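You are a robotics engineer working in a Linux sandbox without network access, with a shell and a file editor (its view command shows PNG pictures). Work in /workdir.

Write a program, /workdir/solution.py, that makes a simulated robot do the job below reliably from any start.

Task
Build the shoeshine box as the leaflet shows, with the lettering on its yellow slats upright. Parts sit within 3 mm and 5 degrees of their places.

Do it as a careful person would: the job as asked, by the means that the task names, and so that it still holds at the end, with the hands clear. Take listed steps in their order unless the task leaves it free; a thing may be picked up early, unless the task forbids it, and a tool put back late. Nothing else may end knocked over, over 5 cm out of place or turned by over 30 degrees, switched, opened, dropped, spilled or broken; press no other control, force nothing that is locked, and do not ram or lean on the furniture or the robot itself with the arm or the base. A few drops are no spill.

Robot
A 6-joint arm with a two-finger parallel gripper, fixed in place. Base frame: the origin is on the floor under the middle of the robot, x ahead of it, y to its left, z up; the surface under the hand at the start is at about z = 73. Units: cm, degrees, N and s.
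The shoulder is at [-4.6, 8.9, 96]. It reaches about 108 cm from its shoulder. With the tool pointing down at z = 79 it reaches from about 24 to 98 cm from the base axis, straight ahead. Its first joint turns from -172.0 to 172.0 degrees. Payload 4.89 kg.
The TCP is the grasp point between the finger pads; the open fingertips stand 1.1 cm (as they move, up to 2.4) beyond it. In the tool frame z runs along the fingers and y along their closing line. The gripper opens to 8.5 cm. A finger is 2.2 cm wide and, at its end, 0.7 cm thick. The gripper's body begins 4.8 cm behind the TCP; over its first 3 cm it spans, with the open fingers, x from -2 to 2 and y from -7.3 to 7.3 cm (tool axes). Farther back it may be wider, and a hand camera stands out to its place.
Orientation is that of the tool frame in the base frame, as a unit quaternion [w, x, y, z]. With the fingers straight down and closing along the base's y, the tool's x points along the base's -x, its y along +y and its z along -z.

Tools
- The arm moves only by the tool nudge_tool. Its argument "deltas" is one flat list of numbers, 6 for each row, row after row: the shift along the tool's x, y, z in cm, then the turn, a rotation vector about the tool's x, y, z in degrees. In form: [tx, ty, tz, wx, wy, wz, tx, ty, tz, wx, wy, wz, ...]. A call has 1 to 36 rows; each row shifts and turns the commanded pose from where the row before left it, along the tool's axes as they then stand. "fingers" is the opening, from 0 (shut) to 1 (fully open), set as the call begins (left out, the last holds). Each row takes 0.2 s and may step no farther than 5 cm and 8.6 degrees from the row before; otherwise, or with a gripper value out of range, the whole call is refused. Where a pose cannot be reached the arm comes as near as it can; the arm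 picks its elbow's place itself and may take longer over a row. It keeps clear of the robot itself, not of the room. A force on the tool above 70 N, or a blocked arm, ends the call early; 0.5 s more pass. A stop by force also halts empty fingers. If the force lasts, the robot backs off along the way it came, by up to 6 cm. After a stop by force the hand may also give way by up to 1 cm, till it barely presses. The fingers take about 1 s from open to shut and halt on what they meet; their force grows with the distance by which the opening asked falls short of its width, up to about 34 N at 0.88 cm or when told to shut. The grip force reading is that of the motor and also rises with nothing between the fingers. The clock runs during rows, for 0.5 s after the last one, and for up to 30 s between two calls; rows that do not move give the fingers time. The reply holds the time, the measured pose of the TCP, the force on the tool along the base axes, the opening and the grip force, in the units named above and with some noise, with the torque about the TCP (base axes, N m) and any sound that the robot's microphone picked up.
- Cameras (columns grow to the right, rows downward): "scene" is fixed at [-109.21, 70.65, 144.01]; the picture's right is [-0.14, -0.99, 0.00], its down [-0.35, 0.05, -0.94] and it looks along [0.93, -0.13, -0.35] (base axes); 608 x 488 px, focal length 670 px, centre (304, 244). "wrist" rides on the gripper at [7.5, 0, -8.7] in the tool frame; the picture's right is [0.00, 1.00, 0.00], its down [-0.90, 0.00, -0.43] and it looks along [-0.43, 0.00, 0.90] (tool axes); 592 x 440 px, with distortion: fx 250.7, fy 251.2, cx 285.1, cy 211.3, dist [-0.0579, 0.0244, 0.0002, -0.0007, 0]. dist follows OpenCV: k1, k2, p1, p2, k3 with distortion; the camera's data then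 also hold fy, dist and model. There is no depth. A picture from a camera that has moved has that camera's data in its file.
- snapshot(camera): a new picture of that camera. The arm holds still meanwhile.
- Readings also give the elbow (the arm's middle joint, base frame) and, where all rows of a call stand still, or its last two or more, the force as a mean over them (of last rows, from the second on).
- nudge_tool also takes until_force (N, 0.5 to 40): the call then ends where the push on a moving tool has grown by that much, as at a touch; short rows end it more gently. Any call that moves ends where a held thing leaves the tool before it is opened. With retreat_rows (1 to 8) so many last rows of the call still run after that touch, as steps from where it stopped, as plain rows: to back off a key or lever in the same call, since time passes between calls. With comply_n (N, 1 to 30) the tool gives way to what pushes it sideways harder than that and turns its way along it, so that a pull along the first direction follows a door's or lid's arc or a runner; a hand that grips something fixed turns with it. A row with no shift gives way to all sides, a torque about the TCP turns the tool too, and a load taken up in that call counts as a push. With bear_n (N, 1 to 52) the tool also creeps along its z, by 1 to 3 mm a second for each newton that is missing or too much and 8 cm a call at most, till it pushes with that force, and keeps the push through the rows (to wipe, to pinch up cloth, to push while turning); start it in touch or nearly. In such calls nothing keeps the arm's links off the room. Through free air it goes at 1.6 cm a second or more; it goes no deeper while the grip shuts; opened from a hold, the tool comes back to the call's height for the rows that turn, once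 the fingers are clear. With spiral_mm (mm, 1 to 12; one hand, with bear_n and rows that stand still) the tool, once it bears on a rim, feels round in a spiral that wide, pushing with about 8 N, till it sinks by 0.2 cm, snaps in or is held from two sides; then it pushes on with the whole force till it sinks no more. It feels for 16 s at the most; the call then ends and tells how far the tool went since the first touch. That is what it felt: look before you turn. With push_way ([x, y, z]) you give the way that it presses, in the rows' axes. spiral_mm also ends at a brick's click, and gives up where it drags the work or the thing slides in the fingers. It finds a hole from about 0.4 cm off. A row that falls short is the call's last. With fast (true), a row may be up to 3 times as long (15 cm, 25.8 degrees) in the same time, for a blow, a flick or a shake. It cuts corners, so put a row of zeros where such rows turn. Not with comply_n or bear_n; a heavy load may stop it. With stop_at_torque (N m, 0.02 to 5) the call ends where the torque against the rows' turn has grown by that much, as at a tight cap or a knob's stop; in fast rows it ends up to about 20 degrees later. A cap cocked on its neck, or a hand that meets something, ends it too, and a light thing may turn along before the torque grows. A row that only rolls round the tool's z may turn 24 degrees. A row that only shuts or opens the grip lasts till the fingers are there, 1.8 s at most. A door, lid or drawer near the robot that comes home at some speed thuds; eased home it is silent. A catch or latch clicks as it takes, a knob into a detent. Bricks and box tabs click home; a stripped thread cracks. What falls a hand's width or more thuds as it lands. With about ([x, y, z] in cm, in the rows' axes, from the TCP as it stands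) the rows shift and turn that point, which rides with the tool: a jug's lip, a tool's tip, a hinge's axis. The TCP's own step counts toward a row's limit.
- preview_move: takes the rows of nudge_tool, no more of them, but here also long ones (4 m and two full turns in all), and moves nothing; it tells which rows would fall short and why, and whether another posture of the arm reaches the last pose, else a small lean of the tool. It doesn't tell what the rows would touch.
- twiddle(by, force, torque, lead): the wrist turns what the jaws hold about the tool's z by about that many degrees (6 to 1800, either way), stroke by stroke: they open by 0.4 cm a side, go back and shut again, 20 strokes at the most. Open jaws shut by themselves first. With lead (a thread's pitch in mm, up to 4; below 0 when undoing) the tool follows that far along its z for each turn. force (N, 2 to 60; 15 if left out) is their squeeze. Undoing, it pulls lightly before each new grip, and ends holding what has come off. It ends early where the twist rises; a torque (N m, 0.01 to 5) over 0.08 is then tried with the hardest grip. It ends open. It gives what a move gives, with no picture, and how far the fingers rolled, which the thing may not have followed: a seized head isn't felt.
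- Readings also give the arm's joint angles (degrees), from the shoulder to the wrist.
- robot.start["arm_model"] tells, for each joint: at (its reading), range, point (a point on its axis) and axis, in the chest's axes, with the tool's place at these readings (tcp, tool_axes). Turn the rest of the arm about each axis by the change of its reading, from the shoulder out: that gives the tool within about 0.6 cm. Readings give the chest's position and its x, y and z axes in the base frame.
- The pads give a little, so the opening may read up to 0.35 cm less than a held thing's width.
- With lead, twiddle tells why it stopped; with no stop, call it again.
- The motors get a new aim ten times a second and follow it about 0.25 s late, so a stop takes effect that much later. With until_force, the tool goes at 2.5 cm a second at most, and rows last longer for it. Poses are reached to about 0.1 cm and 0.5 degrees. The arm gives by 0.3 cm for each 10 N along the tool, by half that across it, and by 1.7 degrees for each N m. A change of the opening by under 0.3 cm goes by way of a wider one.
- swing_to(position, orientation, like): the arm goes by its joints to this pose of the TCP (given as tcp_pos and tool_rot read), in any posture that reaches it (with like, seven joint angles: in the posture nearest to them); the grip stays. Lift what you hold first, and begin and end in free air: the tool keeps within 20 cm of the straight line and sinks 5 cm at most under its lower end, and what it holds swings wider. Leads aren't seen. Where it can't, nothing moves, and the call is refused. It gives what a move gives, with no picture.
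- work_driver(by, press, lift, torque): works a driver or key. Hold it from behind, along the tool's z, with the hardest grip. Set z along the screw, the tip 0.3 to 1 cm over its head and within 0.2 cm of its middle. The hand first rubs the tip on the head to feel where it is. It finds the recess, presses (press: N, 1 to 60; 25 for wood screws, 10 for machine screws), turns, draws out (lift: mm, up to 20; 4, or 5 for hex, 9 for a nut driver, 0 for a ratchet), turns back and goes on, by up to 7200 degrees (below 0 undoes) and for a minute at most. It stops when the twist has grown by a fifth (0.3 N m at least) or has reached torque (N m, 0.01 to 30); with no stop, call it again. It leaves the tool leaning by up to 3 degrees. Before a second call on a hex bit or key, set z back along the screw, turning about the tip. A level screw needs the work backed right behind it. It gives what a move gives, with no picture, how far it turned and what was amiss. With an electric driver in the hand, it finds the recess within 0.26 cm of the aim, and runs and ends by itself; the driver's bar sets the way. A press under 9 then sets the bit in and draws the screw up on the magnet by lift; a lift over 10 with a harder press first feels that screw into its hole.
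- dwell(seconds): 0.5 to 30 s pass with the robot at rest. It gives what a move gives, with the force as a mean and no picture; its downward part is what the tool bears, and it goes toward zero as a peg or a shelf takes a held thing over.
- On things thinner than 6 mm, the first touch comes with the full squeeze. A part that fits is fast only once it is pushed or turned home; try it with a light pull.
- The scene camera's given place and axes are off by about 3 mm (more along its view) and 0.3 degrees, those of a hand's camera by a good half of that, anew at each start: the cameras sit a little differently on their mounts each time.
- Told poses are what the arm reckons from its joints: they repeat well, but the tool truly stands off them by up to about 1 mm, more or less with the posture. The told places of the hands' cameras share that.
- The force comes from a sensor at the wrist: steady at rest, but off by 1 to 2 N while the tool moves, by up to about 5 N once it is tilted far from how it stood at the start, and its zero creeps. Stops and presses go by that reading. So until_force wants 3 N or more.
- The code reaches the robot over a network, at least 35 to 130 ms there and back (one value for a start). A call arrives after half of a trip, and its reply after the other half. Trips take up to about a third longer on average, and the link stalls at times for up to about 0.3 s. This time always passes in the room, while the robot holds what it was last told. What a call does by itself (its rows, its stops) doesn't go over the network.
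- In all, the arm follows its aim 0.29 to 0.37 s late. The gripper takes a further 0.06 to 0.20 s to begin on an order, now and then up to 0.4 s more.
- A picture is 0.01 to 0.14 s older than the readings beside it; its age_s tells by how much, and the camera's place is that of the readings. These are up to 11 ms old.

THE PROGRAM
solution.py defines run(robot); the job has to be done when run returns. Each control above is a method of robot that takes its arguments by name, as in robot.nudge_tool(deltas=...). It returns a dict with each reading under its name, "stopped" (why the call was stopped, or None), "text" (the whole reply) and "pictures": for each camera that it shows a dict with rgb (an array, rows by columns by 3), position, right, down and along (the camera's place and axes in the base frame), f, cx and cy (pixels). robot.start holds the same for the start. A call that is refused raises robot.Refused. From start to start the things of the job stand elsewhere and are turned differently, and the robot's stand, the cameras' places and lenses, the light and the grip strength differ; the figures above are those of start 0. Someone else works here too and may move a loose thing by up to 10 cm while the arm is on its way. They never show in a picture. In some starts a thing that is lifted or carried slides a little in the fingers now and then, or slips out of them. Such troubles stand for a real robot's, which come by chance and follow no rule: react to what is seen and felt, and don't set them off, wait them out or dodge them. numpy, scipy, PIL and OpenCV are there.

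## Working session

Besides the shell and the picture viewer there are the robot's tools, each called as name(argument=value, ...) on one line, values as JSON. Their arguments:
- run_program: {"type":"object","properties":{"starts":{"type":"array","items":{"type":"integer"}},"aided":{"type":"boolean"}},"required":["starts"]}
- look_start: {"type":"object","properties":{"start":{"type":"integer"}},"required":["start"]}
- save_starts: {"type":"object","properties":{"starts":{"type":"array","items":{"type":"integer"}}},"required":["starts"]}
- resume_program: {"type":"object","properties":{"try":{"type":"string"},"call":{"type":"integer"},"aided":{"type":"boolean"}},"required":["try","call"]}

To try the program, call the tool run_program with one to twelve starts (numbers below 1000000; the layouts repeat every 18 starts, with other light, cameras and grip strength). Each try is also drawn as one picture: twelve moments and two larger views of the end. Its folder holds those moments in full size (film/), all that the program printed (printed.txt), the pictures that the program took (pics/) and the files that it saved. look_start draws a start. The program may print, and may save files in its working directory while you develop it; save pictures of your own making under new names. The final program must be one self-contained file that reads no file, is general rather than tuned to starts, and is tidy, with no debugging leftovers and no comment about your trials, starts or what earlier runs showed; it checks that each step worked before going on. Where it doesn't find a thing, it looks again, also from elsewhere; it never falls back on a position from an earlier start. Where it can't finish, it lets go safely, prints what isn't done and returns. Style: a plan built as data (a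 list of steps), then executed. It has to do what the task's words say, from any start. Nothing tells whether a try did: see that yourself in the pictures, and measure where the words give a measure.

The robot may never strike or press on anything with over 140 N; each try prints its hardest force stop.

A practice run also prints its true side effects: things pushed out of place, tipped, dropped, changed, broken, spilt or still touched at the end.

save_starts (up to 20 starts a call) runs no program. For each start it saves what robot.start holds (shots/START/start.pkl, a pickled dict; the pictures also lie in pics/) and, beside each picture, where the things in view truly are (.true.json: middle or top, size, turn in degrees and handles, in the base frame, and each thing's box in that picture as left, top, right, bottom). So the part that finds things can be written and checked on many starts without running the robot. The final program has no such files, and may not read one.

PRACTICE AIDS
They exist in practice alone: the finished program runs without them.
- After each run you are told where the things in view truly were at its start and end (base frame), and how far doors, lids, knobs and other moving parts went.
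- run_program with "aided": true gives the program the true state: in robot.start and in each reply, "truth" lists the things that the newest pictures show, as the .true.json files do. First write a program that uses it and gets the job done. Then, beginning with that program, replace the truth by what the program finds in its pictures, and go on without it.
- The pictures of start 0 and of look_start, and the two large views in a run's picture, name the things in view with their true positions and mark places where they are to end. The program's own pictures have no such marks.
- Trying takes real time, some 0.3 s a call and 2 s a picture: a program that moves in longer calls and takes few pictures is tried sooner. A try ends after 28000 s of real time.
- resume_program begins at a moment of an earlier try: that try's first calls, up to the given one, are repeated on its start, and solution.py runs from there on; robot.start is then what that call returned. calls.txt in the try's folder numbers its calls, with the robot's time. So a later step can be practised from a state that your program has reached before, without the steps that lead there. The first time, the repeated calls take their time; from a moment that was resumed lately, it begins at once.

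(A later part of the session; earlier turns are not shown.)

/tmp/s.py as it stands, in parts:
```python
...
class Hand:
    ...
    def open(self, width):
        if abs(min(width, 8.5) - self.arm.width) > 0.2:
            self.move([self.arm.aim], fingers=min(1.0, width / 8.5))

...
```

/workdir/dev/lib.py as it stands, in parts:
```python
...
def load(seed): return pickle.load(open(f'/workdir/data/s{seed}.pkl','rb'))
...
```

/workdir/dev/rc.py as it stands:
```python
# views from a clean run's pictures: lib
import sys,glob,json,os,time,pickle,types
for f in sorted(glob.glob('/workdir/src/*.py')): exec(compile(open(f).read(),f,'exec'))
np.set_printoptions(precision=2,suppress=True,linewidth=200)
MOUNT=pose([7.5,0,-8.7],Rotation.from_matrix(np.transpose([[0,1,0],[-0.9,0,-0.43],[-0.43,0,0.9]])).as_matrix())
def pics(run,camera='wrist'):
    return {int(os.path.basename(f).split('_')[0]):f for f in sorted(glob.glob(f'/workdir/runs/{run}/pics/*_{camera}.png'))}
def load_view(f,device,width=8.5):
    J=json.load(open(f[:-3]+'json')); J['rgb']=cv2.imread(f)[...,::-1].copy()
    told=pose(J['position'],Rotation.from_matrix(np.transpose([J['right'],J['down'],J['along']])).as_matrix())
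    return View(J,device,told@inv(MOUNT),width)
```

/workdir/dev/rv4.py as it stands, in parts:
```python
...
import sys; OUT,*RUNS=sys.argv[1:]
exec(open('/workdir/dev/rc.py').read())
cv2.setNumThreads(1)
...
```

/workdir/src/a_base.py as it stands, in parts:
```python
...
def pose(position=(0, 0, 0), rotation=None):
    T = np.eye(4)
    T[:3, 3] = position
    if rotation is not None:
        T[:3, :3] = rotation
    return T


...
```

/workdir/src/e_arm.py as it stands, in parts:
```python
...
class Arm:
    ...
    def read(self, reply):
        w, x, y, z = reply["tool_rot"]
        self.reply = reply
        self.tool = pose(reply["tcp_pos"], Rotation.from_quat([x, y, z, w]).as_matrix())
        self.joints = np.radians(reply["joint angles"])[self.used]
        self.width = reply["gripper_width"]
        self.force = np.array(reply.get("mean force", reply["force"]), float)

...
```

run_program(starts=[173,178,179,180,181,182,183,184,185,186,187,188], aided=false)

```text
start 173: the program ran to its end; ended at 859 s after 461 calls; force stops 0; side effects: none; picture: runs/035_start173/film.png
truly, at the start (base frame, cm): floor board middle [45.7, 32.4, 73.8], turned -147.0 degrees; end panel middle [57.0, 13.3, 81.4], turned -45.0 degrees; end panel middle [62.3, 8.0, 81.4], turned -45.0 degrees; yellow slat middle [32.4, 42.1, 74.7], turned 41.0 degrees; notched slat middle [23.3, 51.9, 75.2], turned 45.0 degrees; yellow slat middle [29.0, 48.8, 75.2], turned 45.0 degrees; notched slat middle [20.1, 55.1, 75.2], turned 45.0 degrees; divider middle [68.9, 26.9, 77.6], turned -45.0 degrees; divider middle [72.3, 23.5, 77.6], turned -45.0 degrees; divider middle [75.7, 20.1, 77.6], turned -45.0 degrees; top board middle [16.8, 62.7, 75.1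], turned 45.0 degrees; sole tread middle [42.1, 60.0, 74.5], turned -45.0 degrees; heel tread middle [15.6, 77.8, 74.5], turned 77.0 degrees
truly, at the end (base frame, cm): floor board middle [45.7, 32.4, 73.8], turned -147.0 degrees; end panel middle [36.8, 26.6, 81.4], turned 33.0 degrees; end panel middle [54.6, 38.2, 81.3], turned -147.0 degrees; yellow slat middle [49.1, 27.3, 76.3], turned 33.0 degrees; notched slat middle [49.1, 27.3, 79.8], turned 33.0 degrees; yellow slat middle [42.5, 37.5, 76.3], turned 33.0 degrees; notched slat middle [42.5, 37.5, 79.8], turned -147.0 degrees; divider middle [41.6, 29.7, 78.7], turned -147.0 degrees; divider middle [50.0, 35.2, 78.7], turned -147.0 degrees; divider middle [45.8, 32.4, 78.7], turned -147.0 degrees; top board middle [45.8, 32.4, 88.8], turned 33.0 degrees; sole tread middle [51.3, 35.9, 89.6], turned 33.0 degrees; heel tread middle [40.2, 28.7, 89.9], turned 33.0 degrees; leaflet middle [76.0, 54.2, 86.3], turned -47.0 degrees
The shoeshine box is built.

start 178: the program ran to its end; ended at 903 s after 498 calls; force stops 0; side effects: none; picture: runs/035_start178/film.png
truly, at the start (base frame, cm): floor board middle [44.5, 42.1, 73.8], turned 149.0 degrees; end panel middle [53.5, 23.9, 81.4], turned -45.0 degrees; end panel middle [58.8, 18.6, 81.4], turned -45.0 degrees; yellow slat middle [28.4, 52.9, 74.7], turned 45.0 degrees; notched slat middle [21.4, 61.5, 75.2], turned 46.0 degrees; yellow slat middle [22.9, 59.4, 75.2], turned 45.0 degrees; notched slat middle [16.6, 65.7, 75.2], turned 45.0 degrees; divider middle [65.3, 37.5, 77.6], turned -45.0 degrees; divider middle [68.7, 34.1, 77.6], turned -45.0 degrees; divider middle [72.1, 30.7, 77.6], turned -45.0 degrees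; top board middle [7.7, 79.3, 74.6], turned -76.0 degrees; sole tread middle [38.6, 70.6, 74.5], turned -45.0 degrees; heel tread middle [28.5, 80.7, 74.8], turned -45.0 degrees
truly, at the end (base frame, cm): floor board middle [44.5, 42.1, 73.8], turned 150.0 degrees; end panel middle [53.7, 36.7, 81.4], turned 150.0 degrees; end panel middle [35.4, 47.5, 81.4], turned -30.0 degrees; notched slat middle [47.6, 47.4, 79.8], turned 150.0 degrees; yellow slat middle [41.6, 36.9, 76.3], turned -30.0 degrees; notched slat middle [41.5, 37.0, 79.8], turned 149.0 degrees; divider middle [48.8, 39.6, 78.7], turned -30.0 degrees; divider middle [40.3, 44.7, 78.7], turned -31.0 degrees; divider middle [44.5, 42.1, 78.7], turned -30.0 degrees; top board middle [44.6, 42.2, 88.8], turned -30.0 degrees; sole tread middle [38.9, 45.6, 89.6], turned 150.0 degrees; heel tread middle [50.4, 38.8, 89.9], turned 150.0 degrees; leaflet middle [70.1, 64.0, 86.3], turned -35.0 degrees
second divider: the divider cannot reach its seat as it is held
The shoeshine box is built.

start 179: the program ran to its end; ended at 892 s after 516 calls; force stops 0; side effects: none; picture: runs/035_start179/film.png
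truly, at the start (base frame, cm): floor board middle [38.8, 41.1, 73.8], turned 31.0 degrees; end panel middle [42.9, 20.4, 81.4], turned -45.0 degrees; end panel middle [48.2, 15.1, 81.4], turned -45.0 degrees; yellow slat middle [19.4, 48.3, 74.7], turned 23.0 degrees; notched slat middle [9.2, 59.0, 75.2], turned 45.0 degrees; yellow slat middle [12.7, 53.1, 75.2], turned 42.0 degrees; notched slat middle [6.0, 62.2, 75.2], turned 45.0 degrees; divider middle [54.7, 33.9, 77.6], turned -45.0 degrees; divider middle [58.1, 30.5, 77.6], turned -45.0 degrees; divider middle [61.5, 27.2, 77.6], turned -45.0 degrees; top board middle [-2.3, 67.2, 75.1], turned -153.0 degrees; sole tread middle [21.7, 69.7, 74.3], turned -66.0 degrees; heel tread middle [16.9, 83.6, 74.5], turned 176.0 degrees; leaflet middle [57.0, 64.7, 86.3], turned -45.0 degrees
truly, at the end (base frame, cm): floor board middle [38.8, 41.1, 73.8], turned 31.0 degrees; end panel middle [29.7, 35.7, 81.3], turned 31.0 degrees; end panel middle [47.9, 46.7, 81.3], turned -149.0 degrees; yellow slat middle [42.0, 36.0, 76.3], turned -149.0 degrees; notched slat middle [42.0, 36.0, 79.8], turned -149.0 degrees; yellow slat middle [35.7, 46.3, 76.3], turned 31.0 degrees; notched slat middle [35.7, 46.3, 79.8], turned 31.0 degrees; divider middle [34.6, 38.7, 78.7], turned -149.0 degrees; divider middle [43.2, 43.8, 78.7], turned -148.0 degrees; divider middle [38.9, 41.2, 78.7], turned -148.0 degrees; top board middle [38.8, 41.3, 88.8], turned -149.0 degrees; sole tread middle [44.5, 44.7, 89.6], turned 31.0 degrees; heel tread middle [33.1, 37.8, 89.9], turned 31.0 degrees; leaflet middle [57.0, 64.7, 86.3], turned -45.0 degrees
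The shoeshine box is built.

start 180: the program ran to its end; ended at 964 s after 524 calls; force stops 0; side effects: none; picture: runs/035_start180/film.png
truly, at the start (base frame, cm): floor board middle [48.4, 39.8, 73.8], turned 125.0 degrees; end panel middle [60.5, 23.9, 81.4], turned -45.0 degrees; end panel middle [65.8, 18.6, 81.4], turned -45.0 degrees; yellow slat middle [35.7, 51.2, 73.4], turned 34.0 degrees; notched slat middle [30.1, 62.9, 75.2], turned 46.0 degrees; yellow slat middle [30.3, 57.0, 75.2], turned 45.0 degrees; notched slat middle [23.7, 65.7, 75.2], turned 45.0 degrees; divider middle [72.4, 37.5, 77.6], turned -45.0 degrees; divider middle [75.8, 34.1, 77.6], turned -45.0 degrees; divider middle [79.2, 30.7, 77.6], turned -45.0 degrees; top board middle [20.3, 73.3, 75.1], turned 45.0 degrees; sole tread middle [49.0, 64.7, 74.3], turned -74.0 degrees; heel tread middle [59.9, 55.9, 74.5], turned -124.0 degrees
truly, at the end (base frame, cm): floor board middle [48.4, 39.7, 73.8], turned 125.0 degrees; end panel middle [54.5, 31.0, 81.3], turned 125.0 degrees; end panel middle [42.4, 48.4, 81.3], turned -55.0 degrees; yellow slat middle [53.4, 43.2, 76.3], turned 125.0 degrees; notched slat middle [53.4, 43.1, 79.8], turned 125.0 degrees; yellow slat middle [43.5, 36.2, 76.3], turned 125.0 degrees; notched slat middle [43.5, 36.2, 79.8], turned 125.0 degrees; divider middle [51.3, 35.5, 78.7], turned -55.0 degrees; divider middle [45.6, 43.7, 78.7], turned 124.0 degrees; divider middle [48.4, 39.6, 78.7], turned 125.0 degrees; top board middle [48.4, 39.6, 88.8], turned 125.0 degrees; sole tread middle [44.7, 45.1, 89.6], turned 124.0 degrees; heel tread middle [52.3, 34.2, 89.9], turned 126.0 degrees; leaflet middle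 [70.8, 71.2, 86.3], turned -42.0 degrees
first end panel: the fingers missed the yellow slat
The shoeshine box is built.

start 181: the program ran to its end; ended at 811 s after 454 calls; force stops 0; side effects: none; picture: runs/035_start181/film.png
truly, at the start (base frame, cm): floor board middle [35.4, 47.4, 73.8], turned 166.0 degrees; end panel middle [46.4, 23.9, 81.4], turned -45.0 degrees; end panel middle [51.7, 18.6, 81.4], turned -45.0 degrees; yellow slat middle [19.1, 56.2, 75.2], turned 45.0 degrees; notched slat middle [12.7, 62.5, 75.2], turned 45.0 degrees; yellow slat middle [15.9, 59.4, 75.2], turned 45.0 degrees; notched slat middle [9.5, 65.7, 75.2], turned 45.0 degrees; divider middle [58.3, 37.5, 77.6], turned -45.0 degrees; divider middle [61.7, 34.1, 77.6], turned -45.0 degrees; divider middle [65.1, 30.7, 77.6], turned -45.0 degrees; top board middle [0.5, 76.5, 74.6], turned 9.0 degrees; sole tread middle [31.4, 78.4, 74.3], turned 70.0 degrees; heel tread middle [21.7, 85.7, 74.5], turned 168.0 degrees
truly, at the end (base frame, cm): floor board middle [35.4, 47.4, 73.8], turned 166.0 degrees; end panel middle [45.7, 44.9, 81.3], turned 166.0 degrees; end panel middle [25.0, 49.9, 81.3], turned -14.0 degrees; yellow slat middle [36.9, 53.2, 76.3], turned 166.0 degrees; notched slat middle [36.7, 53.2, 79.8], turned 166.0 degrees; yellow slat middle [33.9, 41.5, 76.3], turned 166.0 degrees; divider middle [40.1, 46.1, 78.7], turned -14.0 degrees; divider middle [30.4, 48.6, 78.7], turned -14.0 degrees; divider middle [35.3, 47.3, 78.7], turned -14.0 degrees; top board middle [35.4, 47.4, 88.8], turned 166.0 degrees; sole tread middle [28.9, 49.0, 89.6], turned 167.0 degrees; heel tread middle [41.8, 45.8, 89.9], turned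 166.0 degrees; leaflet middle [66.7, 60.3, 86.3], turned -57.0 degrees
The shoeshine box is built.

start 182: the program ran to its end; ended at 879 s after 500 calls; force stops 0; side effects: none; picture: runs/035_start182/film.png
truly, at the start (base frame, cm): floor board middle [42.3, 45.9, 73.8], turned 162.0 degrees; end panel middle [57.0, 27.4, 81.4], turned -45.0 degrees; end panel middle [62.3, 22.1, 81.4], turned -45.0 degrees; yellow slat middle [29.7, 59.7, 75.2], turned 45.0 degrees; notched slat middle [23.3, 66.1, 75.2], turned 45.0 degrees; yellow slat middle [26.5, 62.9, 75.2], turned 45.0 degrees; notched slat middle [20.1, 69.3, 75.2], turned 45.0 degrees; divider middle [68.9, 41.0, 77.6], turned -45.0 degrees; divider middle [72.3, 37.6, 77.6], turned -45.0 degrees; divider middle [75.7, 34.2, 77.6], turned -45.0 degrees; top board middle [8.4, 75.9, 74.7], turned 4.0 degrees; sole tread middle [42.1, 74.1, 74.5], turned -45.0 degrees; heel tread middle [50.0, 66.6, 74.5], turned -119.0 degrees
truly, at the end (base frame, cm): floor board middle [42.3, 45.9, 73.8], turned 162.0 degrees; end panel middle [52.4, 42.6, 81.3], turned 162.0 degrees; end panel middle [32.2, 49.1, 81.4], turned -18.0 degrees; yellow slat middle [44.2, 51.6, 76.3], turned 162.0 degrees; notched slat middle [44.1, 51.6, 79.8], turned 162.0 degrees; notched slat middle [40.5, 40.1, 79.8], turned 162.0 degrees; divider middle [47.0, 44.3, 78.7], turned -18.0 degrees; divider middle [37.5, 47.3, 78.7], turned -17.0 degrees; divider middle [42.3, 45.8, 78.7], turned -17.0 degrees; top board middle [42.3, 45.8, 88.8], turned 162.0 degrees; sole tread middle [36.0, 47.8, 89.6], turned 161.0 degrees; heel tread middle [48.6, 43.8, 89.9], turned 163.0 degrees; leaflet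 middle [73.8, 71.6, 86.3], turned -48.0 degrees
second divider: the divider cannot reach its seat as it is held
The shoeshine box is built.

start 183: the program ran to its end; ended at 964 s after 534 calls; force stops 0; side effects: none; picture: runs/035_start183/film.png
truly, at the start (base frame, cm): floor board middle [45.5, 50.9, 73.8], turned 176.0 degrees; end panel middle [60.5, 31.0, 81.4], turned -45.0 degrees; end panel middle [65.8, 25.7, 81.4], turned -45.0 degrees; yellow slat middle [33.2, 63.3, 75.2], turned 45.0 degrees; notched slat middle [26.8, 69.6, 75.2], turned 45.0 degrees; yellow slat middle [29.0, 65.5, 75.2], turned 45.0 degrees; notched slat middle [23.7, 72.8, 75.2], turned 45.0 degrees; divider middle [72.4, 44.5, 77.6], turned -45.0 degrees; divider middle [75.8, 41.2, 77.6], turned -45.0 degrees; divider middle [79.2, 37.8, 77.6], turned -45.0 degrees; top board middle [13.2, 82.5, 74.4], turned 36.0 degrees; sole tread middle [48.7, 78.4, 74.2], turned 136.0 degrees; heel tread middle [39.1, 93.6, 74.5], turned -91.0 degrees
truly, at the end (base frame, cm): floor board middle [45.5, 50.9, 73.8], turned 176.0 degrees; end panel middle [56.2, 50.1, 81.3], turned 176.0 degrees; end panel middle [35.0, 51.6, 81.4], turned -4.0 degrees; yellow slat middle [46.0, 56.9, 76.3], turned 176.0 degrees; notched slat middle [46.0, 56.9, 79.8], turned 176.0 degrees; yellow slat middle [45.2, 44.9, 76.3], turned 176.0 degrees; notched slat middle [45.2, 44.9, 79.8], turned 176.0 degrees; divider middle [50.5, 50.4, 78.7], turned -4.0 degrees; divider middle [40.5, 51.1, 78.7], turned -4.0 degrees; divider middle [45.6, 50.9, 78.7], turned -4.0 degrees; top board middle [45.6, 50.8, 88.8], turned 176.0 degrees; sole tread middle [39.0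, 51.2, 89.6], turned 175.0 degrees; heel tread middle [52.3, 50.3, 89.9], turned 176.0 degrees; leaflet middle [76.2, 77.3, 86.3], turned -45.0 degrees
sole tread: the fingers missed the sole tread
The shoeshine box is built.

start 184: the program ran to its end; ended at 1159 s after 592 calls; force stops 0; side effects: none; picture: runs/035_start184/film.png
truly, at the start (base frame, cm): floor board middle [33.1, 36.0, 73.8], turned 39.0 degrees; end panel middle [42.9, 20.4, 81.4], turned -45.0 degrees; end panel middle [48.2, 15.1, 81.4], turned -45.0 degrees; yellow slat middle [20.4, 46.7, 74.7], turned 49.0 degrees; notched slat middle [8.9, 58.7, 75.2], turned 45.0 degrees; yellow slat middle [12.4, 52.5, 75.2], turned 49.0 degrees; notched slat middle [5.9, 65.8, 74.7], turned 43.0 degrees; divider middle [54.7, 33.9, 77.6], turned -45.0 degrees; divider middle [58.1, 30.5, 77.6], turned -45.0 degrees; divider middle [61.5, 27.2, 77.6], turned -45.0 degrees; top board middle [2.6, 69.8, 75.1], turned 45.0 degrees; sole tread middle [43.3, 52.7, 74.2], turned -46.0 degrees; heel tread middle [16.1, 82.9, 74.6], turned 111.0 degrees
truly, at the end (base frame, cm): floor board middle [33.1, 36.0, 73.8], turned 39.0 degrees; end panel middle [24.9, 29.4, 81.4], turned 39.0 degrees; end panel middle [41.3, 42.7, 81.4], turned -141.0 degrees; notched slat middle [36.9, 31.4, 79.8], turned 39.0 degrees; yellow slat middle [29.2, 40.7, 76.3], turned -141.0 degrees; notched slat middle [29.3, 40.7, 79.8], turned -141.0 degrees; divider middle [29.1, 33.1, 78.7], turned -141.0 degrees; divider middle [36.9, 39.3, 78.7], turned -141.0 degrees; divider middle [33.1, 36.1, 78.7], turned -141.0 degrees; top board middle [33.1, 36.1, 88.8], turned -141.0 degrees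; sole tread middle [38.3, 40.3, 89.6], turned 39.0 degrees; heel tread middle [28.0, 31.9, 89.9], turned 39.0 degrees; leaflet middle [59.6, 61.2, 86.3], turned -45.0 degrees
first yellow slat: the yellow slat slipped out of the fingers
second notched slat: the notched slat slipped out of the fingers
top board: things have shifted about the top board
heel tread: the heel tread slipped out of the fingers
The shoeshine box is built.

start 185: the program ran to its end; ended at 1018 s after 543 calls; force stops 0; side effects: none; picture: runs/035_start185/film.png
truly, at the start (base frame, cm): floor board middle [55.8, 45.3, 73.8], turned 54.0 degrees; end panel middle [60.5, 23.9, 81.4], turned -45.0 degrees; end panel middle [65.8, 18.6, 81.4], turned -45.0 degrees; yellow slat middle [34.2, 49.8, 74.7], turned 31.0 degrees; notched slat middle [26.8, 62.5, 75.2], turned 45.0 degrees; yellow slat middle [30.0, 62.4, 75.2], turned 45.0 degrees; notched slat middle [20.5, 67.2, 74.7], turned 45.0 degrees; divider middle [72.4, 37.5, 77.6], turned -45.0 degrees; divider middle [75.8, 34.1, 77.6], turned -45.0 degrees; divider middle [79.2, 30.7, 77.6], turned -45.0 degrees; top board middle [13.4, 75.2, 73.7], turned -135.0 degrees; sole tread middle [49.7, 70.6, 74.2], turned 142.0 degrees; heel tread middle [33.3, 85.4, 74.5], turned 20.0 degrees
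truly, at the end (base frame, cm): floor board middle [55.8, 45.3, 73.8], turned 54.0 degrees; end panel middle [49.7, 36.7, 81.3], turned 55.0 degrees; end panel middle [62.1, 54.0, 81.3], turned -126.0 degrees; yellow slat middle [60.8, 41.9, 76.3], turned 54.0 degrees; notched slat middle [60.8, 41.9, 79.8], turned 54.0 degrees; yellow slat middle [50.9, 48.8, 76.3], turned 54.0 degrees; notched slat middle [51.0, 48.9, 79.8], turned 54.0 degrees; divider middle [52.9, 41.4, 78.7], turned -126.0 degrees; divider middle [58.8, 49.5, 78.7], turned -126.0 degrees; divider middle [55.9, 45.5, 78.7], turned -125.0 degrees; top board middle [55.9, 45.3, 88.8], turned -126.0 degrees; sole tread middle [59.7, 50.7, 89.6], turned 54.0 degrees; heel tread middle [52.0, 39.9, 89.9], turned 55.0 degrees; leaflet middle [70.6, 71.4, 86.3], turned -46.0 degrees
first end panel: the sole tread slid in the fingers
first yellow slat: the yellow slat slid in the fingers
The shoeshine box is built.

start 186: the program ran to its end; ended at 1536 s after 794 calls; force stops 0; side effects: none; picture: runs/035_start186/film.png
truly, at the start (base frame, cm): floor board middle [46.4, 33.0, 73.8], turned -33.0 degrees; end panel middle [60.5, 16.8, 81.4], turned -45.0 degrees; end panel middle [65.8, 11.5, 81.4], turned -45.0 degrees; yellow slat middle [34.5, 45.0, 73.4], turned 47.0 degrees; notched slat middle [25.5, 56.6, 75.2], turned 46.0 degrees; yellow slat middle [31.6, 51.3, 75.2], turned 44.0 degrees; notched slat middle [23.7, 58.7, 75.2], turned 45.0 degrees; divider middle [72.4, 30.4, 77.6], turned -45.0 degrees; divider middle [75.8, 27.0, 77.6], turned -45.0 degrees; divider middle [79.2, 23.6, 77.6], turned -45.0 degrees; top board middle [13.5, 70.7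, 74.5], turned 161.0 degrees; sole tread middle [40.8, 82.2, 74.2], turned -50.0 degrees; heel tread middle [55.7, 71.6, 74.5], turned -164.0 degrees
truly, at the end (base frame, cm): floor board middle [46.4, 33.1, 73.8], turned -32.0 degrees; end panel middle [55.4, 27.4, 81.4], turned 148.0 degrees; end panel middle [37.5, 38.8, 81.4], turned -33.0 degrees; yellow slat middle [43.2, 28.0, 76.3], turned 148.0 degrees; notched slat middle [49.7, 38.2, 79.8], turned 148.0 degrees; yellow slat middle [49.7, 38.1, 76.3], turned 148.0 degrees; notched slat middle [43.3, 28.0, 79.8], turned 148.0 degrees; divider middle [50.7, 30.3, 78.7], turned -32.0 degrees; divider middle [42.3, 35.7, 78.7], turned -32.0 degrees; divider middle [46.5, 33.0, 78.7], turned -32.0 degrees; top board middle [46.5, 33.1, 88.8], turned 147.0 degrees; sole tread middle [40.9, 36.6, 89.6], turned 147.0 degrees; heel tread middle [52.1, 29.4, 89.9], turned 148.0 degrees; leaflet middle [78.3, 54.7, 86.3], turned -39.0 degrees
first end panel: the yellow slat slipped out of the fingers
first yellow slat: the yellow slat slid in the fingers
the yellow slat slipped out of the fingers
first yellow slat: things have shifted about the yellow slat
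first yellow slat: the yellow slat slipped out of the fingers
first yellow slat: things have shifted about the yellow slat
first yellow slat: things have shifted about the yellow slat
second yellow slat: the fingers met something beside the yellow slat
second yellow slat: the fingers met something beside the yellow slat
second yellow slat: no part can be taken to its seat
first notched slat: the notched slat slid in the fingers
top board: the top board slipped out of the fingers
The shoeshine box is built.

start 187: the program ran to its end; ended at 881 s after 484 calls; force stops 0; side effects: none; picture: runs/035_start187/film.png
truly, at the start (base frame, cm): floor board middle [29.4, 41.0, 73.8], turned 145.0 degrees; end panel middle [46.4, 23.9, 81.4], turned -45.0 degrees; end panel middle [51.7, 18.6, 81.4], turned -45.0 degrees; yellow slat middle [19.1, 56.2, 75.2], turned 45.0 degrees; notched slat middle [12.7, 62.5, 75.2], turned 45.0 degrees; yellow slat middle [15.9, 59.4, 75.2], turned 45.0 degrees; notched slat middle [5.9, 67.0, 74.2], turned 44.0 degrees; divider middle [58.3, 37.5, 77.6], turned -45.0 degrees; divider middle [61.7, 34.1, 77.6], turned -45.0 degrees; divider middle [65.1, 30.7, 77.6], turned -45.0 degrees; top board middle [6.1, 73.4, 75.1], turned 44.0 degrees; sole tread middle [40.0, 58.6, 74.2], turned -67.0 degrees; heel tread middle [28.8, 88.3, 74.5], turned -42.0 degrees
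truly, at the end (base frame, cm): floor board middle [29.4, 41.1, 73.8], turned 145.0 degrees; end panel middle [38.2, 35.0, 81.4], turned 145.0 degrees; end panel middle [20.8, 47.1, 81.4], turned -34.0 degrees; yellow slat middle [32.9, 46.1, 76.3], turned 145.0 degrees; notched slat middle [32.9, 46.0, 79.8], turned -35.0 degrees; yellow slat middle [26.0, 36.1, 76.3], turned 145.0 degrees; notched slat middle [26.1, 36.2, 79.8], turned 145.0 degrees; divider middle [33.5, 38.2, 78.7], turned -35.0 degrees; divider middle [25.4, 43.9, 78.7], turned 145.0 degrees; divider middle [29.5, 41.1, 78.7], turned -35.0 degrees; top board middle [29.5, 41.0, 88.8], turned 145.0 degrees; sole tread middle [24.1, 44.7, 89.6], turned 145.0 degrees; heel tread middle [35.0, 37.1, 89.9], turned 145.0 degrees; leaflet middle [67.1, 63.3, 86.3], turned -36.0 degrees
first end panel: the fingers missed the notched slat
The shoeshine box is built.

start 188: the program ran to its end; ended at 1032 s after 586 calls; force stops 0; side effects: none; picture: runs/035_start188/film.png
truly, at the start (base frame, cm): floor board middle [43.7, 49.0, 73.8], turned 142.0 degrees; end panel middle [49.9, 27.4, 81.4], turned -45.0 degrees; end panel middle [55.2, 22.1, 81.4], turned -45.0 degrees; yellow slat middle [28.6, 58.8, 73.4], turned 57.0 degrees; notched slat middle [15.9, 63.0, 75.2], turned 45.0 degrees; yellow slat middle [19.4, 62.9, 75.2], turned 45.0 degrees; notched slat middle [9.1, 70.0, 74.7], turned 41.0 degrees; divider middle [61.8, 41.0, 77.6], turned -45.0 degrees; divider middle [65.2, 37.6, 77.6], turned -45.0 degrees; divider middle [68.6, 34.2, 77.6], turned -45.0 degrees; top board middle [3.0, 81.3, 73.7], turned 34.0 degrees; sole tread middle [35.0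, 74.1, 74.5], turned -45.0 degrees; heel tread middle [40.4, 87.1, 74.5], turned 26.0 degrees
truly, at the end (base frame, cm): floor board middle [43.7, 49.0, 73.8], turned 142.0 degrees; end panel middle [52.1, 42.4, 81.3], turned 142.0 degrees; end panel middle [35.4, 55.5, 81.3], turned -38.0 degrees; yellow slat middle [47.4, 53.7, 76.3], turned 142.0 degrees; notched slat middle [47.4, 53.7, 79.8], turned 142.0 degrees; yellow slat middle [40.1, 44.2, 76.3], turned 142.0 degrees; notched slat middle [39.9, 44.3, 79.8], turned 142.0 degrees; divider middle [47.6, 45.8, 78.7], turned -38.0 degrees; divider middle [39.7, 52.0, 78.7], turned 142.0 degrees; divider middle [43.6, 49.0, 78.7], turned -38.0 degrees; top board middle [43.8, 49.0, 88.8], turned 142.0 degrees; sole tread middle [38.5, 53.1, 89.6], turned 142.0 degrees; heel tread middle [49.0, 44.8, 89.9], turned 141.0 degrees; leaflet middle [66.5, 73.0, 86.3], turned -44.0 degrees
second divider: the divider slipped out of the fingers
top board: the top board slipped out of the fingers
The shoeshine box is built.
```

```bash
cd /workdir; cat dev/check.py; head -2 dev/end034.txt
cat > dev/end035.txt <<'E'
035_start173 45.7 32.4 -147|P 36.8 26.6 81.4 33;P 54.6 38.2 81.3 -147;Y 49.1 27.3 76.3 33;N 49.1 27.3 79.8 33;Y 42.5 37.5 76.3 33;N 42.5 37.5 79.8 -147;D 41.6 29.7 78.7 -147;D 50.0 35.2 78.7 -147;D 45.8 32.4 78.7 -147;T 45.8 32.4 88.8 33;S 51.3 35.9 89.6 33;H 40.2 28.7 89.9 33
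035_start178 44.5 42.1 150|P 53.7 36.7 81.4 150;P 35.4 47.5 81.4 -30;N 47.6 47.4 79.8 150;Y 41.6 36.9 76.3 -30;N 41.5 37.0 79.8 149;D 48.8 39.6 78.7 -30;D 40.3 44.7 78.7 -31;D 44.5 42.1 78.7 -30;T 44.6 42.2 88.8 -30;S 38.9 45.6 89.6 150;H 50.4 38.8 89.9 150
035_start179 38.8 41.1 31|P 29.7 35.7 81.3 31;P 47.9 46.7 81.3 -149;Y 42.0 36.0 76.3 -149;N 42.0 36.0 79.8 -149;Y 35.7 46.3 76.3 31;N 35.7 46.3 79.8 31;D 34.6 38.7 78.7 -149;D 43.2 43.8 78.7 -148;D 38.9 41.2 78.7 -148;T 38.8 41.3 88.8 -149;S 44.5 44.7 89.6 31;H 33.1 37.8 89.9 31
035_start180 48.4 39.7 125|P 54.5 31.0 81.3 125;P 42.4 48.4 81.3 -55;Y 53.4 43.2 76.3 125;N 53.4 43.1 79.8 125;Y 43.5 36.2 76.3 125;N 43.5 36.2 79.8 125;D 51.3 35.5 78.7 -55;D 45.6 43.7 78.7 124;D 48.4 39.6 78.7 125;T 48.4 39.6 88.8 125;S 44.7 45.1 89.6 124;H 52.3 34.2 89.9 126
035_start181 35.4 47.4 166|P 45.7 44.9 81.3 166;P 25.0 49.9 81.3 -14;Y 36.9 53.2 76.3 166;N 36.7 53.2 79.8 166;Y 33.9 41.5 76.3 166;D 40.1 46.1 78.7 -14;D 30.4 48.6 78.7 -14;D 35.3 47.3 78.7 -14;T 35.4 47.4 88.8 166;S 28.9 49.0 89.6 167;H 41.8 45.8 89.9 166
035_start182 42.3 45.9 162|P 52.4 42.6 81.3 162;P 32.2 49.1 81.4 -18;Y 44.2 51.6 76.3 162;N 44.1 51.6 79.8 162;N 40.5 40.1 79.8 162;D 47.0 44.3 78.7 -18;D 37.5 47.3 78.7 -17;D 42.3 45.8 78.7 -17;T 42.3 45.8 88.8 162;S 36.0 47.8 89.6 161;H 48.6 43.8 89.9 163
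035_start183 45.5 50.9 176|P 56.2 50.1 81.3 176;P 35.0 51.6 81.4 -4;Y 46.0 56.9 76.3 176;N 46.0 56.9 79.8 176;Y 45.2 44.9 76.3 176;N 45.2 44.9 79.8 176;D 50.5 50.4 78.7 -4;D 40.5 51.1 78.7 -4;D 45.6 50.9 78.7 -4;T 45.6 50.8 88.8 176;S 39.0 51.2 89.6 175;H 52.3 50.3 89.9 176
035_start184 33.1 36.0 39|P 24.9 29.4 81.4 39;P 41.3 42.7 81.4 -141;N 36.9 31.4 79.8 39;Y 29.2 40.7 76.3 -141;N 29.3 40.7 79.8 -141;D 29.1 33.1 78.7 -141;D 36.9 39.3 78.7 -141;D 33.1 36.1 78.7 -141;T 33.1 36.1 88.8 -141;S 38.3 40.3 89.6 39;H 28.0 31.9 89.9 39
035_start185 55.8 45.3 54|P 49.7 36.7 81.3 55;P 62.1 54.0 81.3 -126;Y 60.8 41.9 76.3 54;N 60.8 41.9 79.8 54;Y 50.9 48.8 76.3 54;N 51.0 48.9 79.8 54;D 52.9 41.4 78.7 -126;D 58.8 49.5 78.7 -126;D 55.9 45.5 78.7 -125;T 55.9 45.3 88.8 -126;S 59.7 50.7 89.6 54;H 52.0 39.9 89.9 55
035_start186 46.4 33.1 -32|P 55.4 27.4 81.4 148;P 37.5 38.8 81.4 -33;Y 43.2 28.0 76.3 148;N 49.7 38.2 79.8 148;Y 49.7 38.1 76.3 148;N 43.3 28.0 79.8 148;D 50.7 30.3 78.7 -32;D 42.3 35.7 78.7 -32;D 46.5 33.0 78.7 -32;T 46.5 33.1 88.8 147;S 40.9 36.6 89.6 147;H 52.1 29.4 89.9 148
035_start187 29.4 41.1 145|P 38.2 35.0 81.4 145;P 20.8 47.1 81.4 -34;Y 32.9 46.1 76.3 145;N 32.9 46.0 79.8 -35;Y 26.0 36.1 76.3 145;N 26.1 36.2 79.8 145;D 33.5 38.2 78.7 -35;D 25.4 43.9 78.7 145;D 29.5 41.1 78.7 -35;T 29.5 41.0 88.8 145;S 24.1 44.7 89.6 145;H 35.0 37.1 89.9 145
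035_start188 43.7 49.0 142|P 52.1 42.4 81.3 142;P 35.4 55.5 81.3 -38;Y 47.4 53.7 76.3 142;N 47.4 53.7 79.8 142;Y 40.1 44.2 76.3 142;N 39.9 44.3 79.8 142;D 47.6 45.8 78.7 -38;D 39.7 52.0 78.7 142;D 43.6 49.0 78.7 -38;T 43.8 49.0 88.8 142;S 38.5 53.1 89.6 142;H 49.0 44.8 89.9 141
E
python dev/check.py dev/end035.txt
python - <<'E'
exec(open('/workdir/dev/rc.py').read())
tiles=[]
for r in sorted(glob.glob('/workdir/runs/035_start*')):
    P=pics(os.path.basename(r)); ks=sorted(P)[-4:]
    zs=[]
    for k in ks:
        J=json.load(open(P[k][:-3]+'json'))
        told=pose(J['position'],Rotation.from_matrix(np.transpose([J['right'],J['down'],J['along']])).as_matrix())
        zs.append(round((told@inv(MOUNT))[2,3],1))
    print(os.path.basename(r),zs,open(r+'/calls.txt').read().strip().split('\n')[-1])
    im=cv2.imread(sorted(glob.glob(r+'/film/*'))[-1]); im=cv2.resize(im,(400,int(400*im.shape[0]/im.shape[1])))
    cv2.putText(im,r[-3:],(4,18),0,0.6,(255,255,255),2); tiles.append(im)
cv2.imwrite('/workdir/v/ends035.png',np.vstack([np.hstack(tiles[i:i+4]) for i in range(0,12,4)]))
E
```

```text
# check.py FILE: each line "RUN fx fy fyaw | kind x y z yaw; ..." -> errors against the seats, and a montage of the lettering
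import sys, glob, json, os, numpy as np, cv2
from PIL import Image
SEAT={'P':[(s*10.6,0,81.35) for s in (-1,1)],'Y':[(0,s*6.05,76.35) for s in (-1,1)],'N':[(0,s*6.05,79.85) for s in (-1,1)],
      'D':[(x,0,78.7) for x in (-5,0,5)],'T':[(0,0,88.8)],'S':[(s*6.65,0,89.6) for s in (-1,1)],'H':[(s*6.7,0,89.9) for s in (-1,1)]}
rows=[]
for line in open(sys.argv[1]):
    if not line.strip(): continue
    head,*rest=line.split('|'); run,fx,fy,fa=head.split(); fx,fy,fa=map(float,(fx,fy,fa))
    c,s=np.cos(np.radians(fa)),np.sin(np.radians(fa)); R=np.array([[c,-s,0],[s,c,0],[0,0,1]]); o=np.array([fx,fy,0])
    out=[]
    for item in rest[0].split(';') if rest else []:
        k,*v=item.split(); v=np.array(v,float); p=(v[:3]-o)@R
        e=min((p-q for q in SEAT[k]),key=np.linalg.norm); a=abs((v[3]-fa+90)%180-90)
        out.append((np.linalg.norm(e),a,k,e.round(2)))
    if out:
        w=max(out,key=lambda t:t[0]); print(run,len(out),'parts; worst',round(w[0],2),w[2],w[3],'worst turn',max(t[1] for t in out),'>0.2:',[(t[2],t[3].tolist()) for t in out if t[0]>0.2])
    files=sorted(glob.glob(f'/workdir/runs/{run}/pics/*_wrist.png'),key=lambda f:int(os.path.basename(f).split('_')[0]))[-4:]
    tiles=[]
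    for side in (-1,1):
        u,v=np.meshgrid(np.linspace(-11,11,440),np.linspace(82,74.2,156))
        P=np.stack([-side*u,np.full_like(u,side*6.47),v],-1)@R.T+o; best=None
        for f in files+sorted(glob.glob(f'/workdir/runs/{run}/pics/*_scene.png'),key=lambda f:int(os.path.basename(f).split('_')[0]))[-1:]:
            J=json.load(open(f[:-3]+'json')); A=np.array([J['right'],J['down'],J['along']]); d=np.array(J['position'])-P[110,220]
            facing=side*(d@R)[1]/np.linalg.norm(d)**2*J['f']
            K=np.array([[J['f'],0,J['cx']-.5],[0,J.get('fy',J['f']),J['cy']-.5],[0,0,1]])
            px=cv2.projectPoints(((P-J['position'])@A.T).reshape(-1,3),np.zeros(3),np.zeros(3),K,np.array(J.get('dist',[0.]*5),float))[0].reshape(156,440,2).astype(np.float32)
            im=cv2.remap(cv2.imread(f),px[...,0],px[...,1],cv2.INTER_CUBIC)
            score=facing*(im[80:150].astype(float)[...,1]-im[80:150,:,0]>25).mean()
            if best is None or score>best[0]: best=(score,im)
        im=np.uint8(np.clip(best[1]*(200/np.percentile(best[1],97)),0,255)); tiles.append(im)
    t=np.hstack(tiles); cv2.putText(t,run,(4,16),0,0.55,(255,255,255),2); rows.append(t)
rows+= [np.zeros_like(rows[0])]*(len(rows)%2); n=len(rows)//2
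cv2.imwrite('/workdir/v/letters.png',cv2.resize(np.hstack([np.vstack(rows[:n]),np.vstack(rows[n:])]),None,fx=.8,fy=.8,interpolation=cv2.INTER_AREA))
034_start166 33.2 35.9 39|P 25.0 29.2 81.3 39;P 41.5 42.6 81.3 -141;Y 29.5 40.5 76.3 -141;N 29.6 40.6 79.8 -141;D 29.4 32.7 78.7 -141;D 37.2 39.0 78.7 -141;D 33.4 35.8 78.7 -141;T 33.3 35.9 88.8 -141;S 38.5 40.1 89.6 39;H 28.2 31.6 89.9 39
034_start167 55.8 45.3 54|P 49.7 36.7 81.3 55;P 62.0 54.0 81.3 -126;Y 60.8 41.8 76.3 55;N 60.7 41.8 79.8 55;Y 51.0 48.9 76.3 54;N 50.8 48.8 79.8 55;D 52.8 41.3 78.7 -125;D 58.6 49.4 78.7 -125;D 55.7 45.3 78.7 -125;T 55.8 45.3 88.8 -126;S 59.6 50.7 89.6 54;H 51.9 39.8 89.9 55
035_start173 12 parts; worst 0.13 D [-0.13 -0.01  0.  ] worst turn 0.0 >0.2: []
035_start178 11 parts; worst 0.24 S [-0.05 -0.23  0.  ] worst turn 1.0 >0.2: [('S', [-0.05, -0.23, 0.0])]
035_start179 12 parts; worst 0.2 T [0.1  0.17 0.  ] worst turn 1.0 >0.2: []
035_start180 12 parts; worst 0.12 S [-0.1  -0.07  0.  ] worst turn 1.0 >0.2: []
035_start181 11 parts; worst 0.18 N [ 0.14  0.11 -0.05] worst turn 1.0 >0.2: []
035_start182 11 parts; worst 0.16 S [-0.07  0.14  0.  ] worst turn 1.0 >0.2: []
035_start183 12 parts; worst 0.21 S [-0.14  0.15  0.  ] worst turn 1.0 >0.2: [('S', [-0.14, 0.15, 0.0])]
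035_start184 11 parts; worst 0.27 D [0.07 0.26 0.  ] worst turn 0.0 >0.2: [('D', [0.07, 0.26, 0.0])]
035_start185 12 parts; worst 0.22 D [0.22 0.04 0.  ] worst turn 1.0 >0.2: [('D', [0.22, 0.04, 0.0])]
035_start186 12 parts; worst 0.17 Y [ 0.15 -0.06 -0.05] worst turn 1.0 >0.2: []
035_start187 12 parts; worst 0.26 S [-0.24  0.09  0.  ] worst turn 1.0 >0.2: [('S', [-0.24, 0.09, 0.0])]
035_start188 12 parts; worst 0.14 Y [-0.12 -0.05 -0.05] worst turn 1.0 >0.2: []
035_start173 [np.float64(97.9), np.float64(97.8), np.float64(98.0), np.float64(98.0)] 461 858.8 s nudge_tool
035_start178 [np.float64(97.9), np.float64(97.9), np.float64(98.0), np.float64(97.9)] 498 902.9 s nudge_tool
035_start179 [np.float64(97.8), np.float64(97.9), np.float64(97.9), np.float64(97.9)] 516 891.8 s nudge_tool
035_start180 [np.float64(97.9), np.float64(97.9), np.float64(97.9), np.float64(97.9)] 524 964.2 s nudge_tool
035_start181 [np.float64(98.0), np.float64(98.1), np.float64(97.9), np.float64(97.8)] 454 810.8 s nudge_tool
035_start182 [np.float64(97.9), np.float64(97.9), np.float64(97.9), np.float64(97.9)] 500 879.0 s nudge_tool
035_start183 [np.float64(97.9), np.float64(98.0), np.float64(97.9), np.float64(97.8)] 534 964.1 s nudge_tool
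035_start184 [np.float64(97.8), np.float64(97.8), np.float64(97.8), np.float64(97.9)] 592 1158.8 s nudge_tool
035_start185 [np.float64(97.8), np.float64(97.9), np.float64(97.9), np.float64(97.9)] 543 1017.9 s nudge_tool
035_start186 [np.float64(97.8), np.float64(97.9), np.float64(97.9), np.float64(97.9)] 794 1535.7 s nudge_tool
035_start187 [np.float64(97.8), np.float64(97.9), np.float64(97.9), np.float64(98.0)] 484 881.4 s nudge_tool
035_start188 [np.float64(97.9), np.float64(97.8), np.float64(97.9), np.float64(98.0)] 586 1031.5 s nudge_tool
```

View /workdir/v/letters.png

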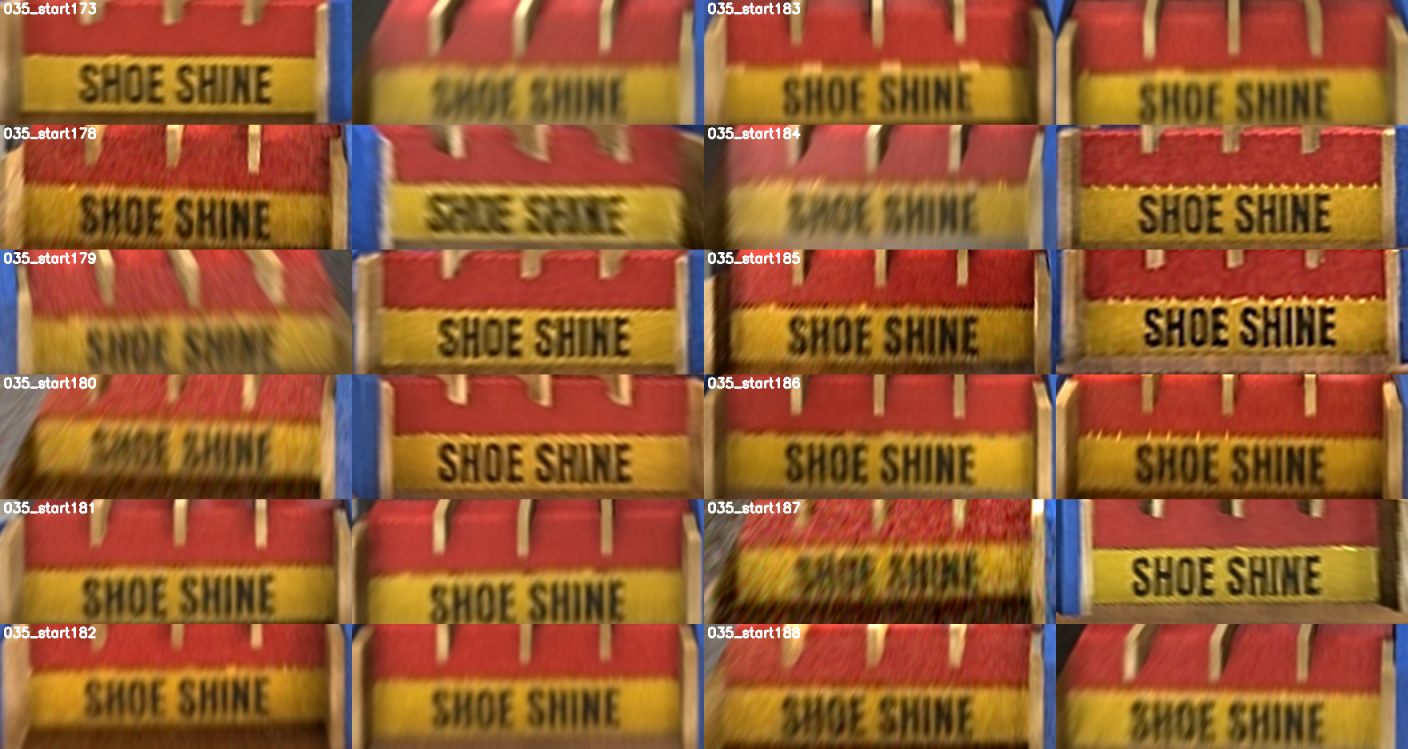

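View /workdir/v/ends035.png

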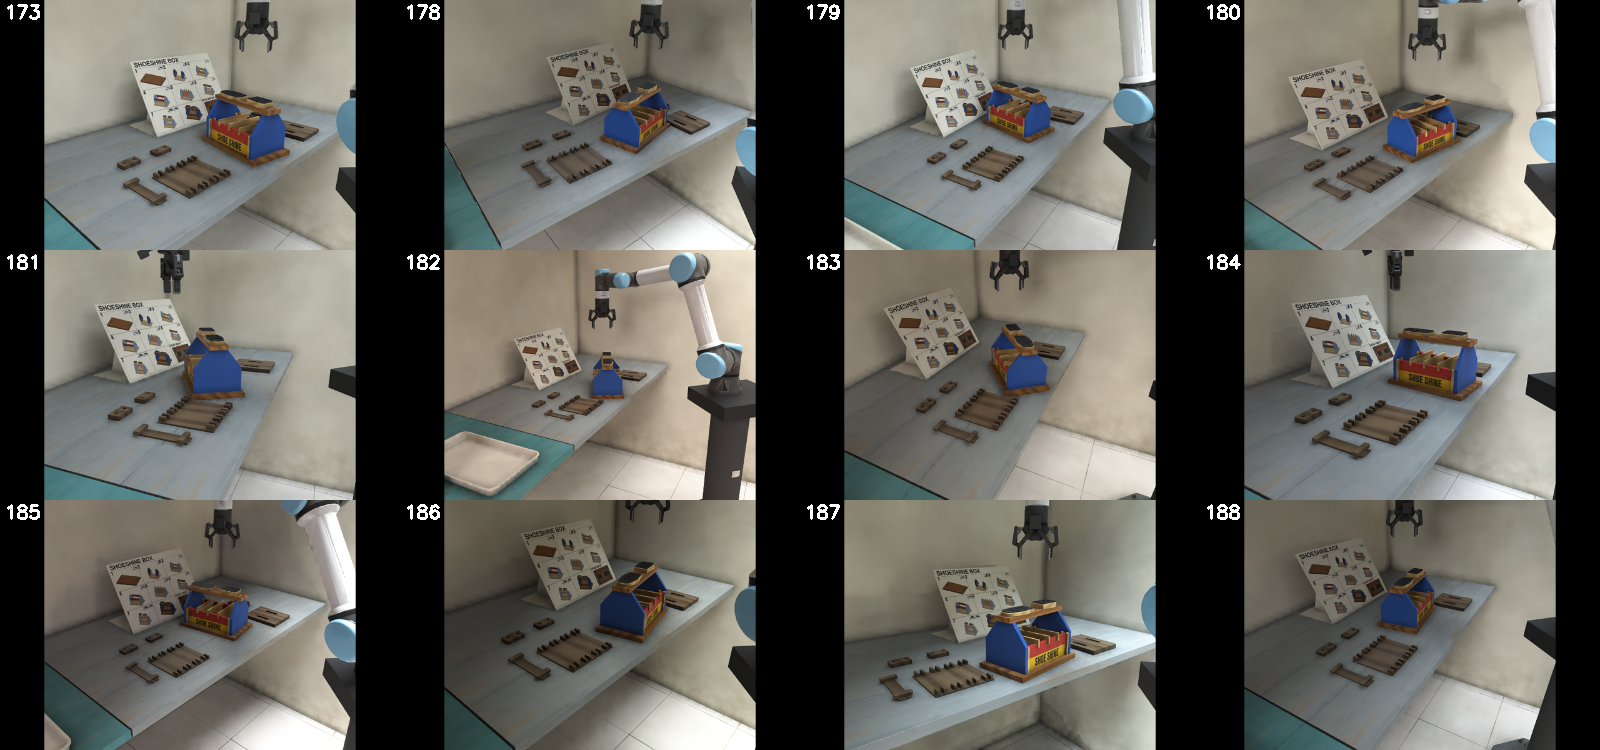

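```bash
cd /workdir; md5sum solution.py runs/035_start188/solution.py; grep -nE "\bopen\(|pickle|imwrite|imread|np\.load|np\.save|truth|DEBUG|TODO|start ?[0-9]+|trial" solution.py; grep -n "^import\|^from" solution.py; wc -l solution.py
```

```text
d25577e3d5fd6d9faee81d02adae8522  solution.py
d25577e3d5fd6d9faee81d02adae8522  runs/035_start188/solution.py
707:        trials = np.einsum("nij,pj->npi", turns.as_matrix(), local) + (thing.middle + steps[:, :3])[:, None]
708:        scores = cloud.smooth(trials, colours) @ weights
774:        trial = Thing(shape, thing.T @ twist)
775:        fit([trial], views, others, reaches)
776:        value = agreement(trial, views, others)[0]
777:        if value + 0.025 * (trial.T - thing.T)[2, 2] > quality:
778:            quality, thing.T = value, trial.T
806:        trial = Thing(thing.shape, T)
809:        fit([trial], views, others, (7, 4.5, 2.5, 1.5), {trial: (T, weight)}, cameras)
810:        values, counts = np.transpose([agreement(trial, [view], others) for view in views])
812:        results.append((values @ counts / max(counts.sum(), 20), trial.T, [camera.mount for camera in cameras]))
831:    trials = []
834:        trials += [(score, Thing(shape, T)), (polish(cloud, thing), thing)]
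836:    for _, thing in sorted(trials, key=lambda entry: -entry[0]):
1517:        trials = unit(up + nudges)
1518:        heights = ((centre - shape.corners) @ trials.T).max(0)
1521:        up = trials[heights.argmin()]
1928:                trial, others = Thing(thing.shape, thing.T), [other for other in self.room.things if other is not thing]
1929:                before, count = agreement(trial, views, others)
1931:                    fit([trial], views, others, (8, 6, 4, 2.5, 1.5), {trial: (thing.T, certainty(0.4, 4.0))})
1932:                    after = agreement(trial, views, others)[0]
1934:                        still, thing.T = still and gap(thing.T, trial.T)[0] < 0.3, trial.T
2062:        trials = [Thing(part.shape, part.T) for part in guides]
2063:        fit(trials, views, [thing for thing in room.things if thing not in guides], (2.5, 1.5),
2064:            {trials[0]: (trials[0].T, certainty((0.08, 0.08, 0.03), (0.1, 0.1, 0.4)))}, rigid=True)
2065:        return trials[0].T @ inv(guides[0].T) @ room.floor.T @ step.seat
2:import copy
3:import functools
4:import itertools
5:from dataclasses import dataclass, replace
7:import cv2
8:import numpy as np
9:from numpy.linalg import inv
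10:from scipy import ndimage
11:from scipy.spatial import ConvexHull
12:from scipy.spatial.transform import Rotation
2355 solution.py
```

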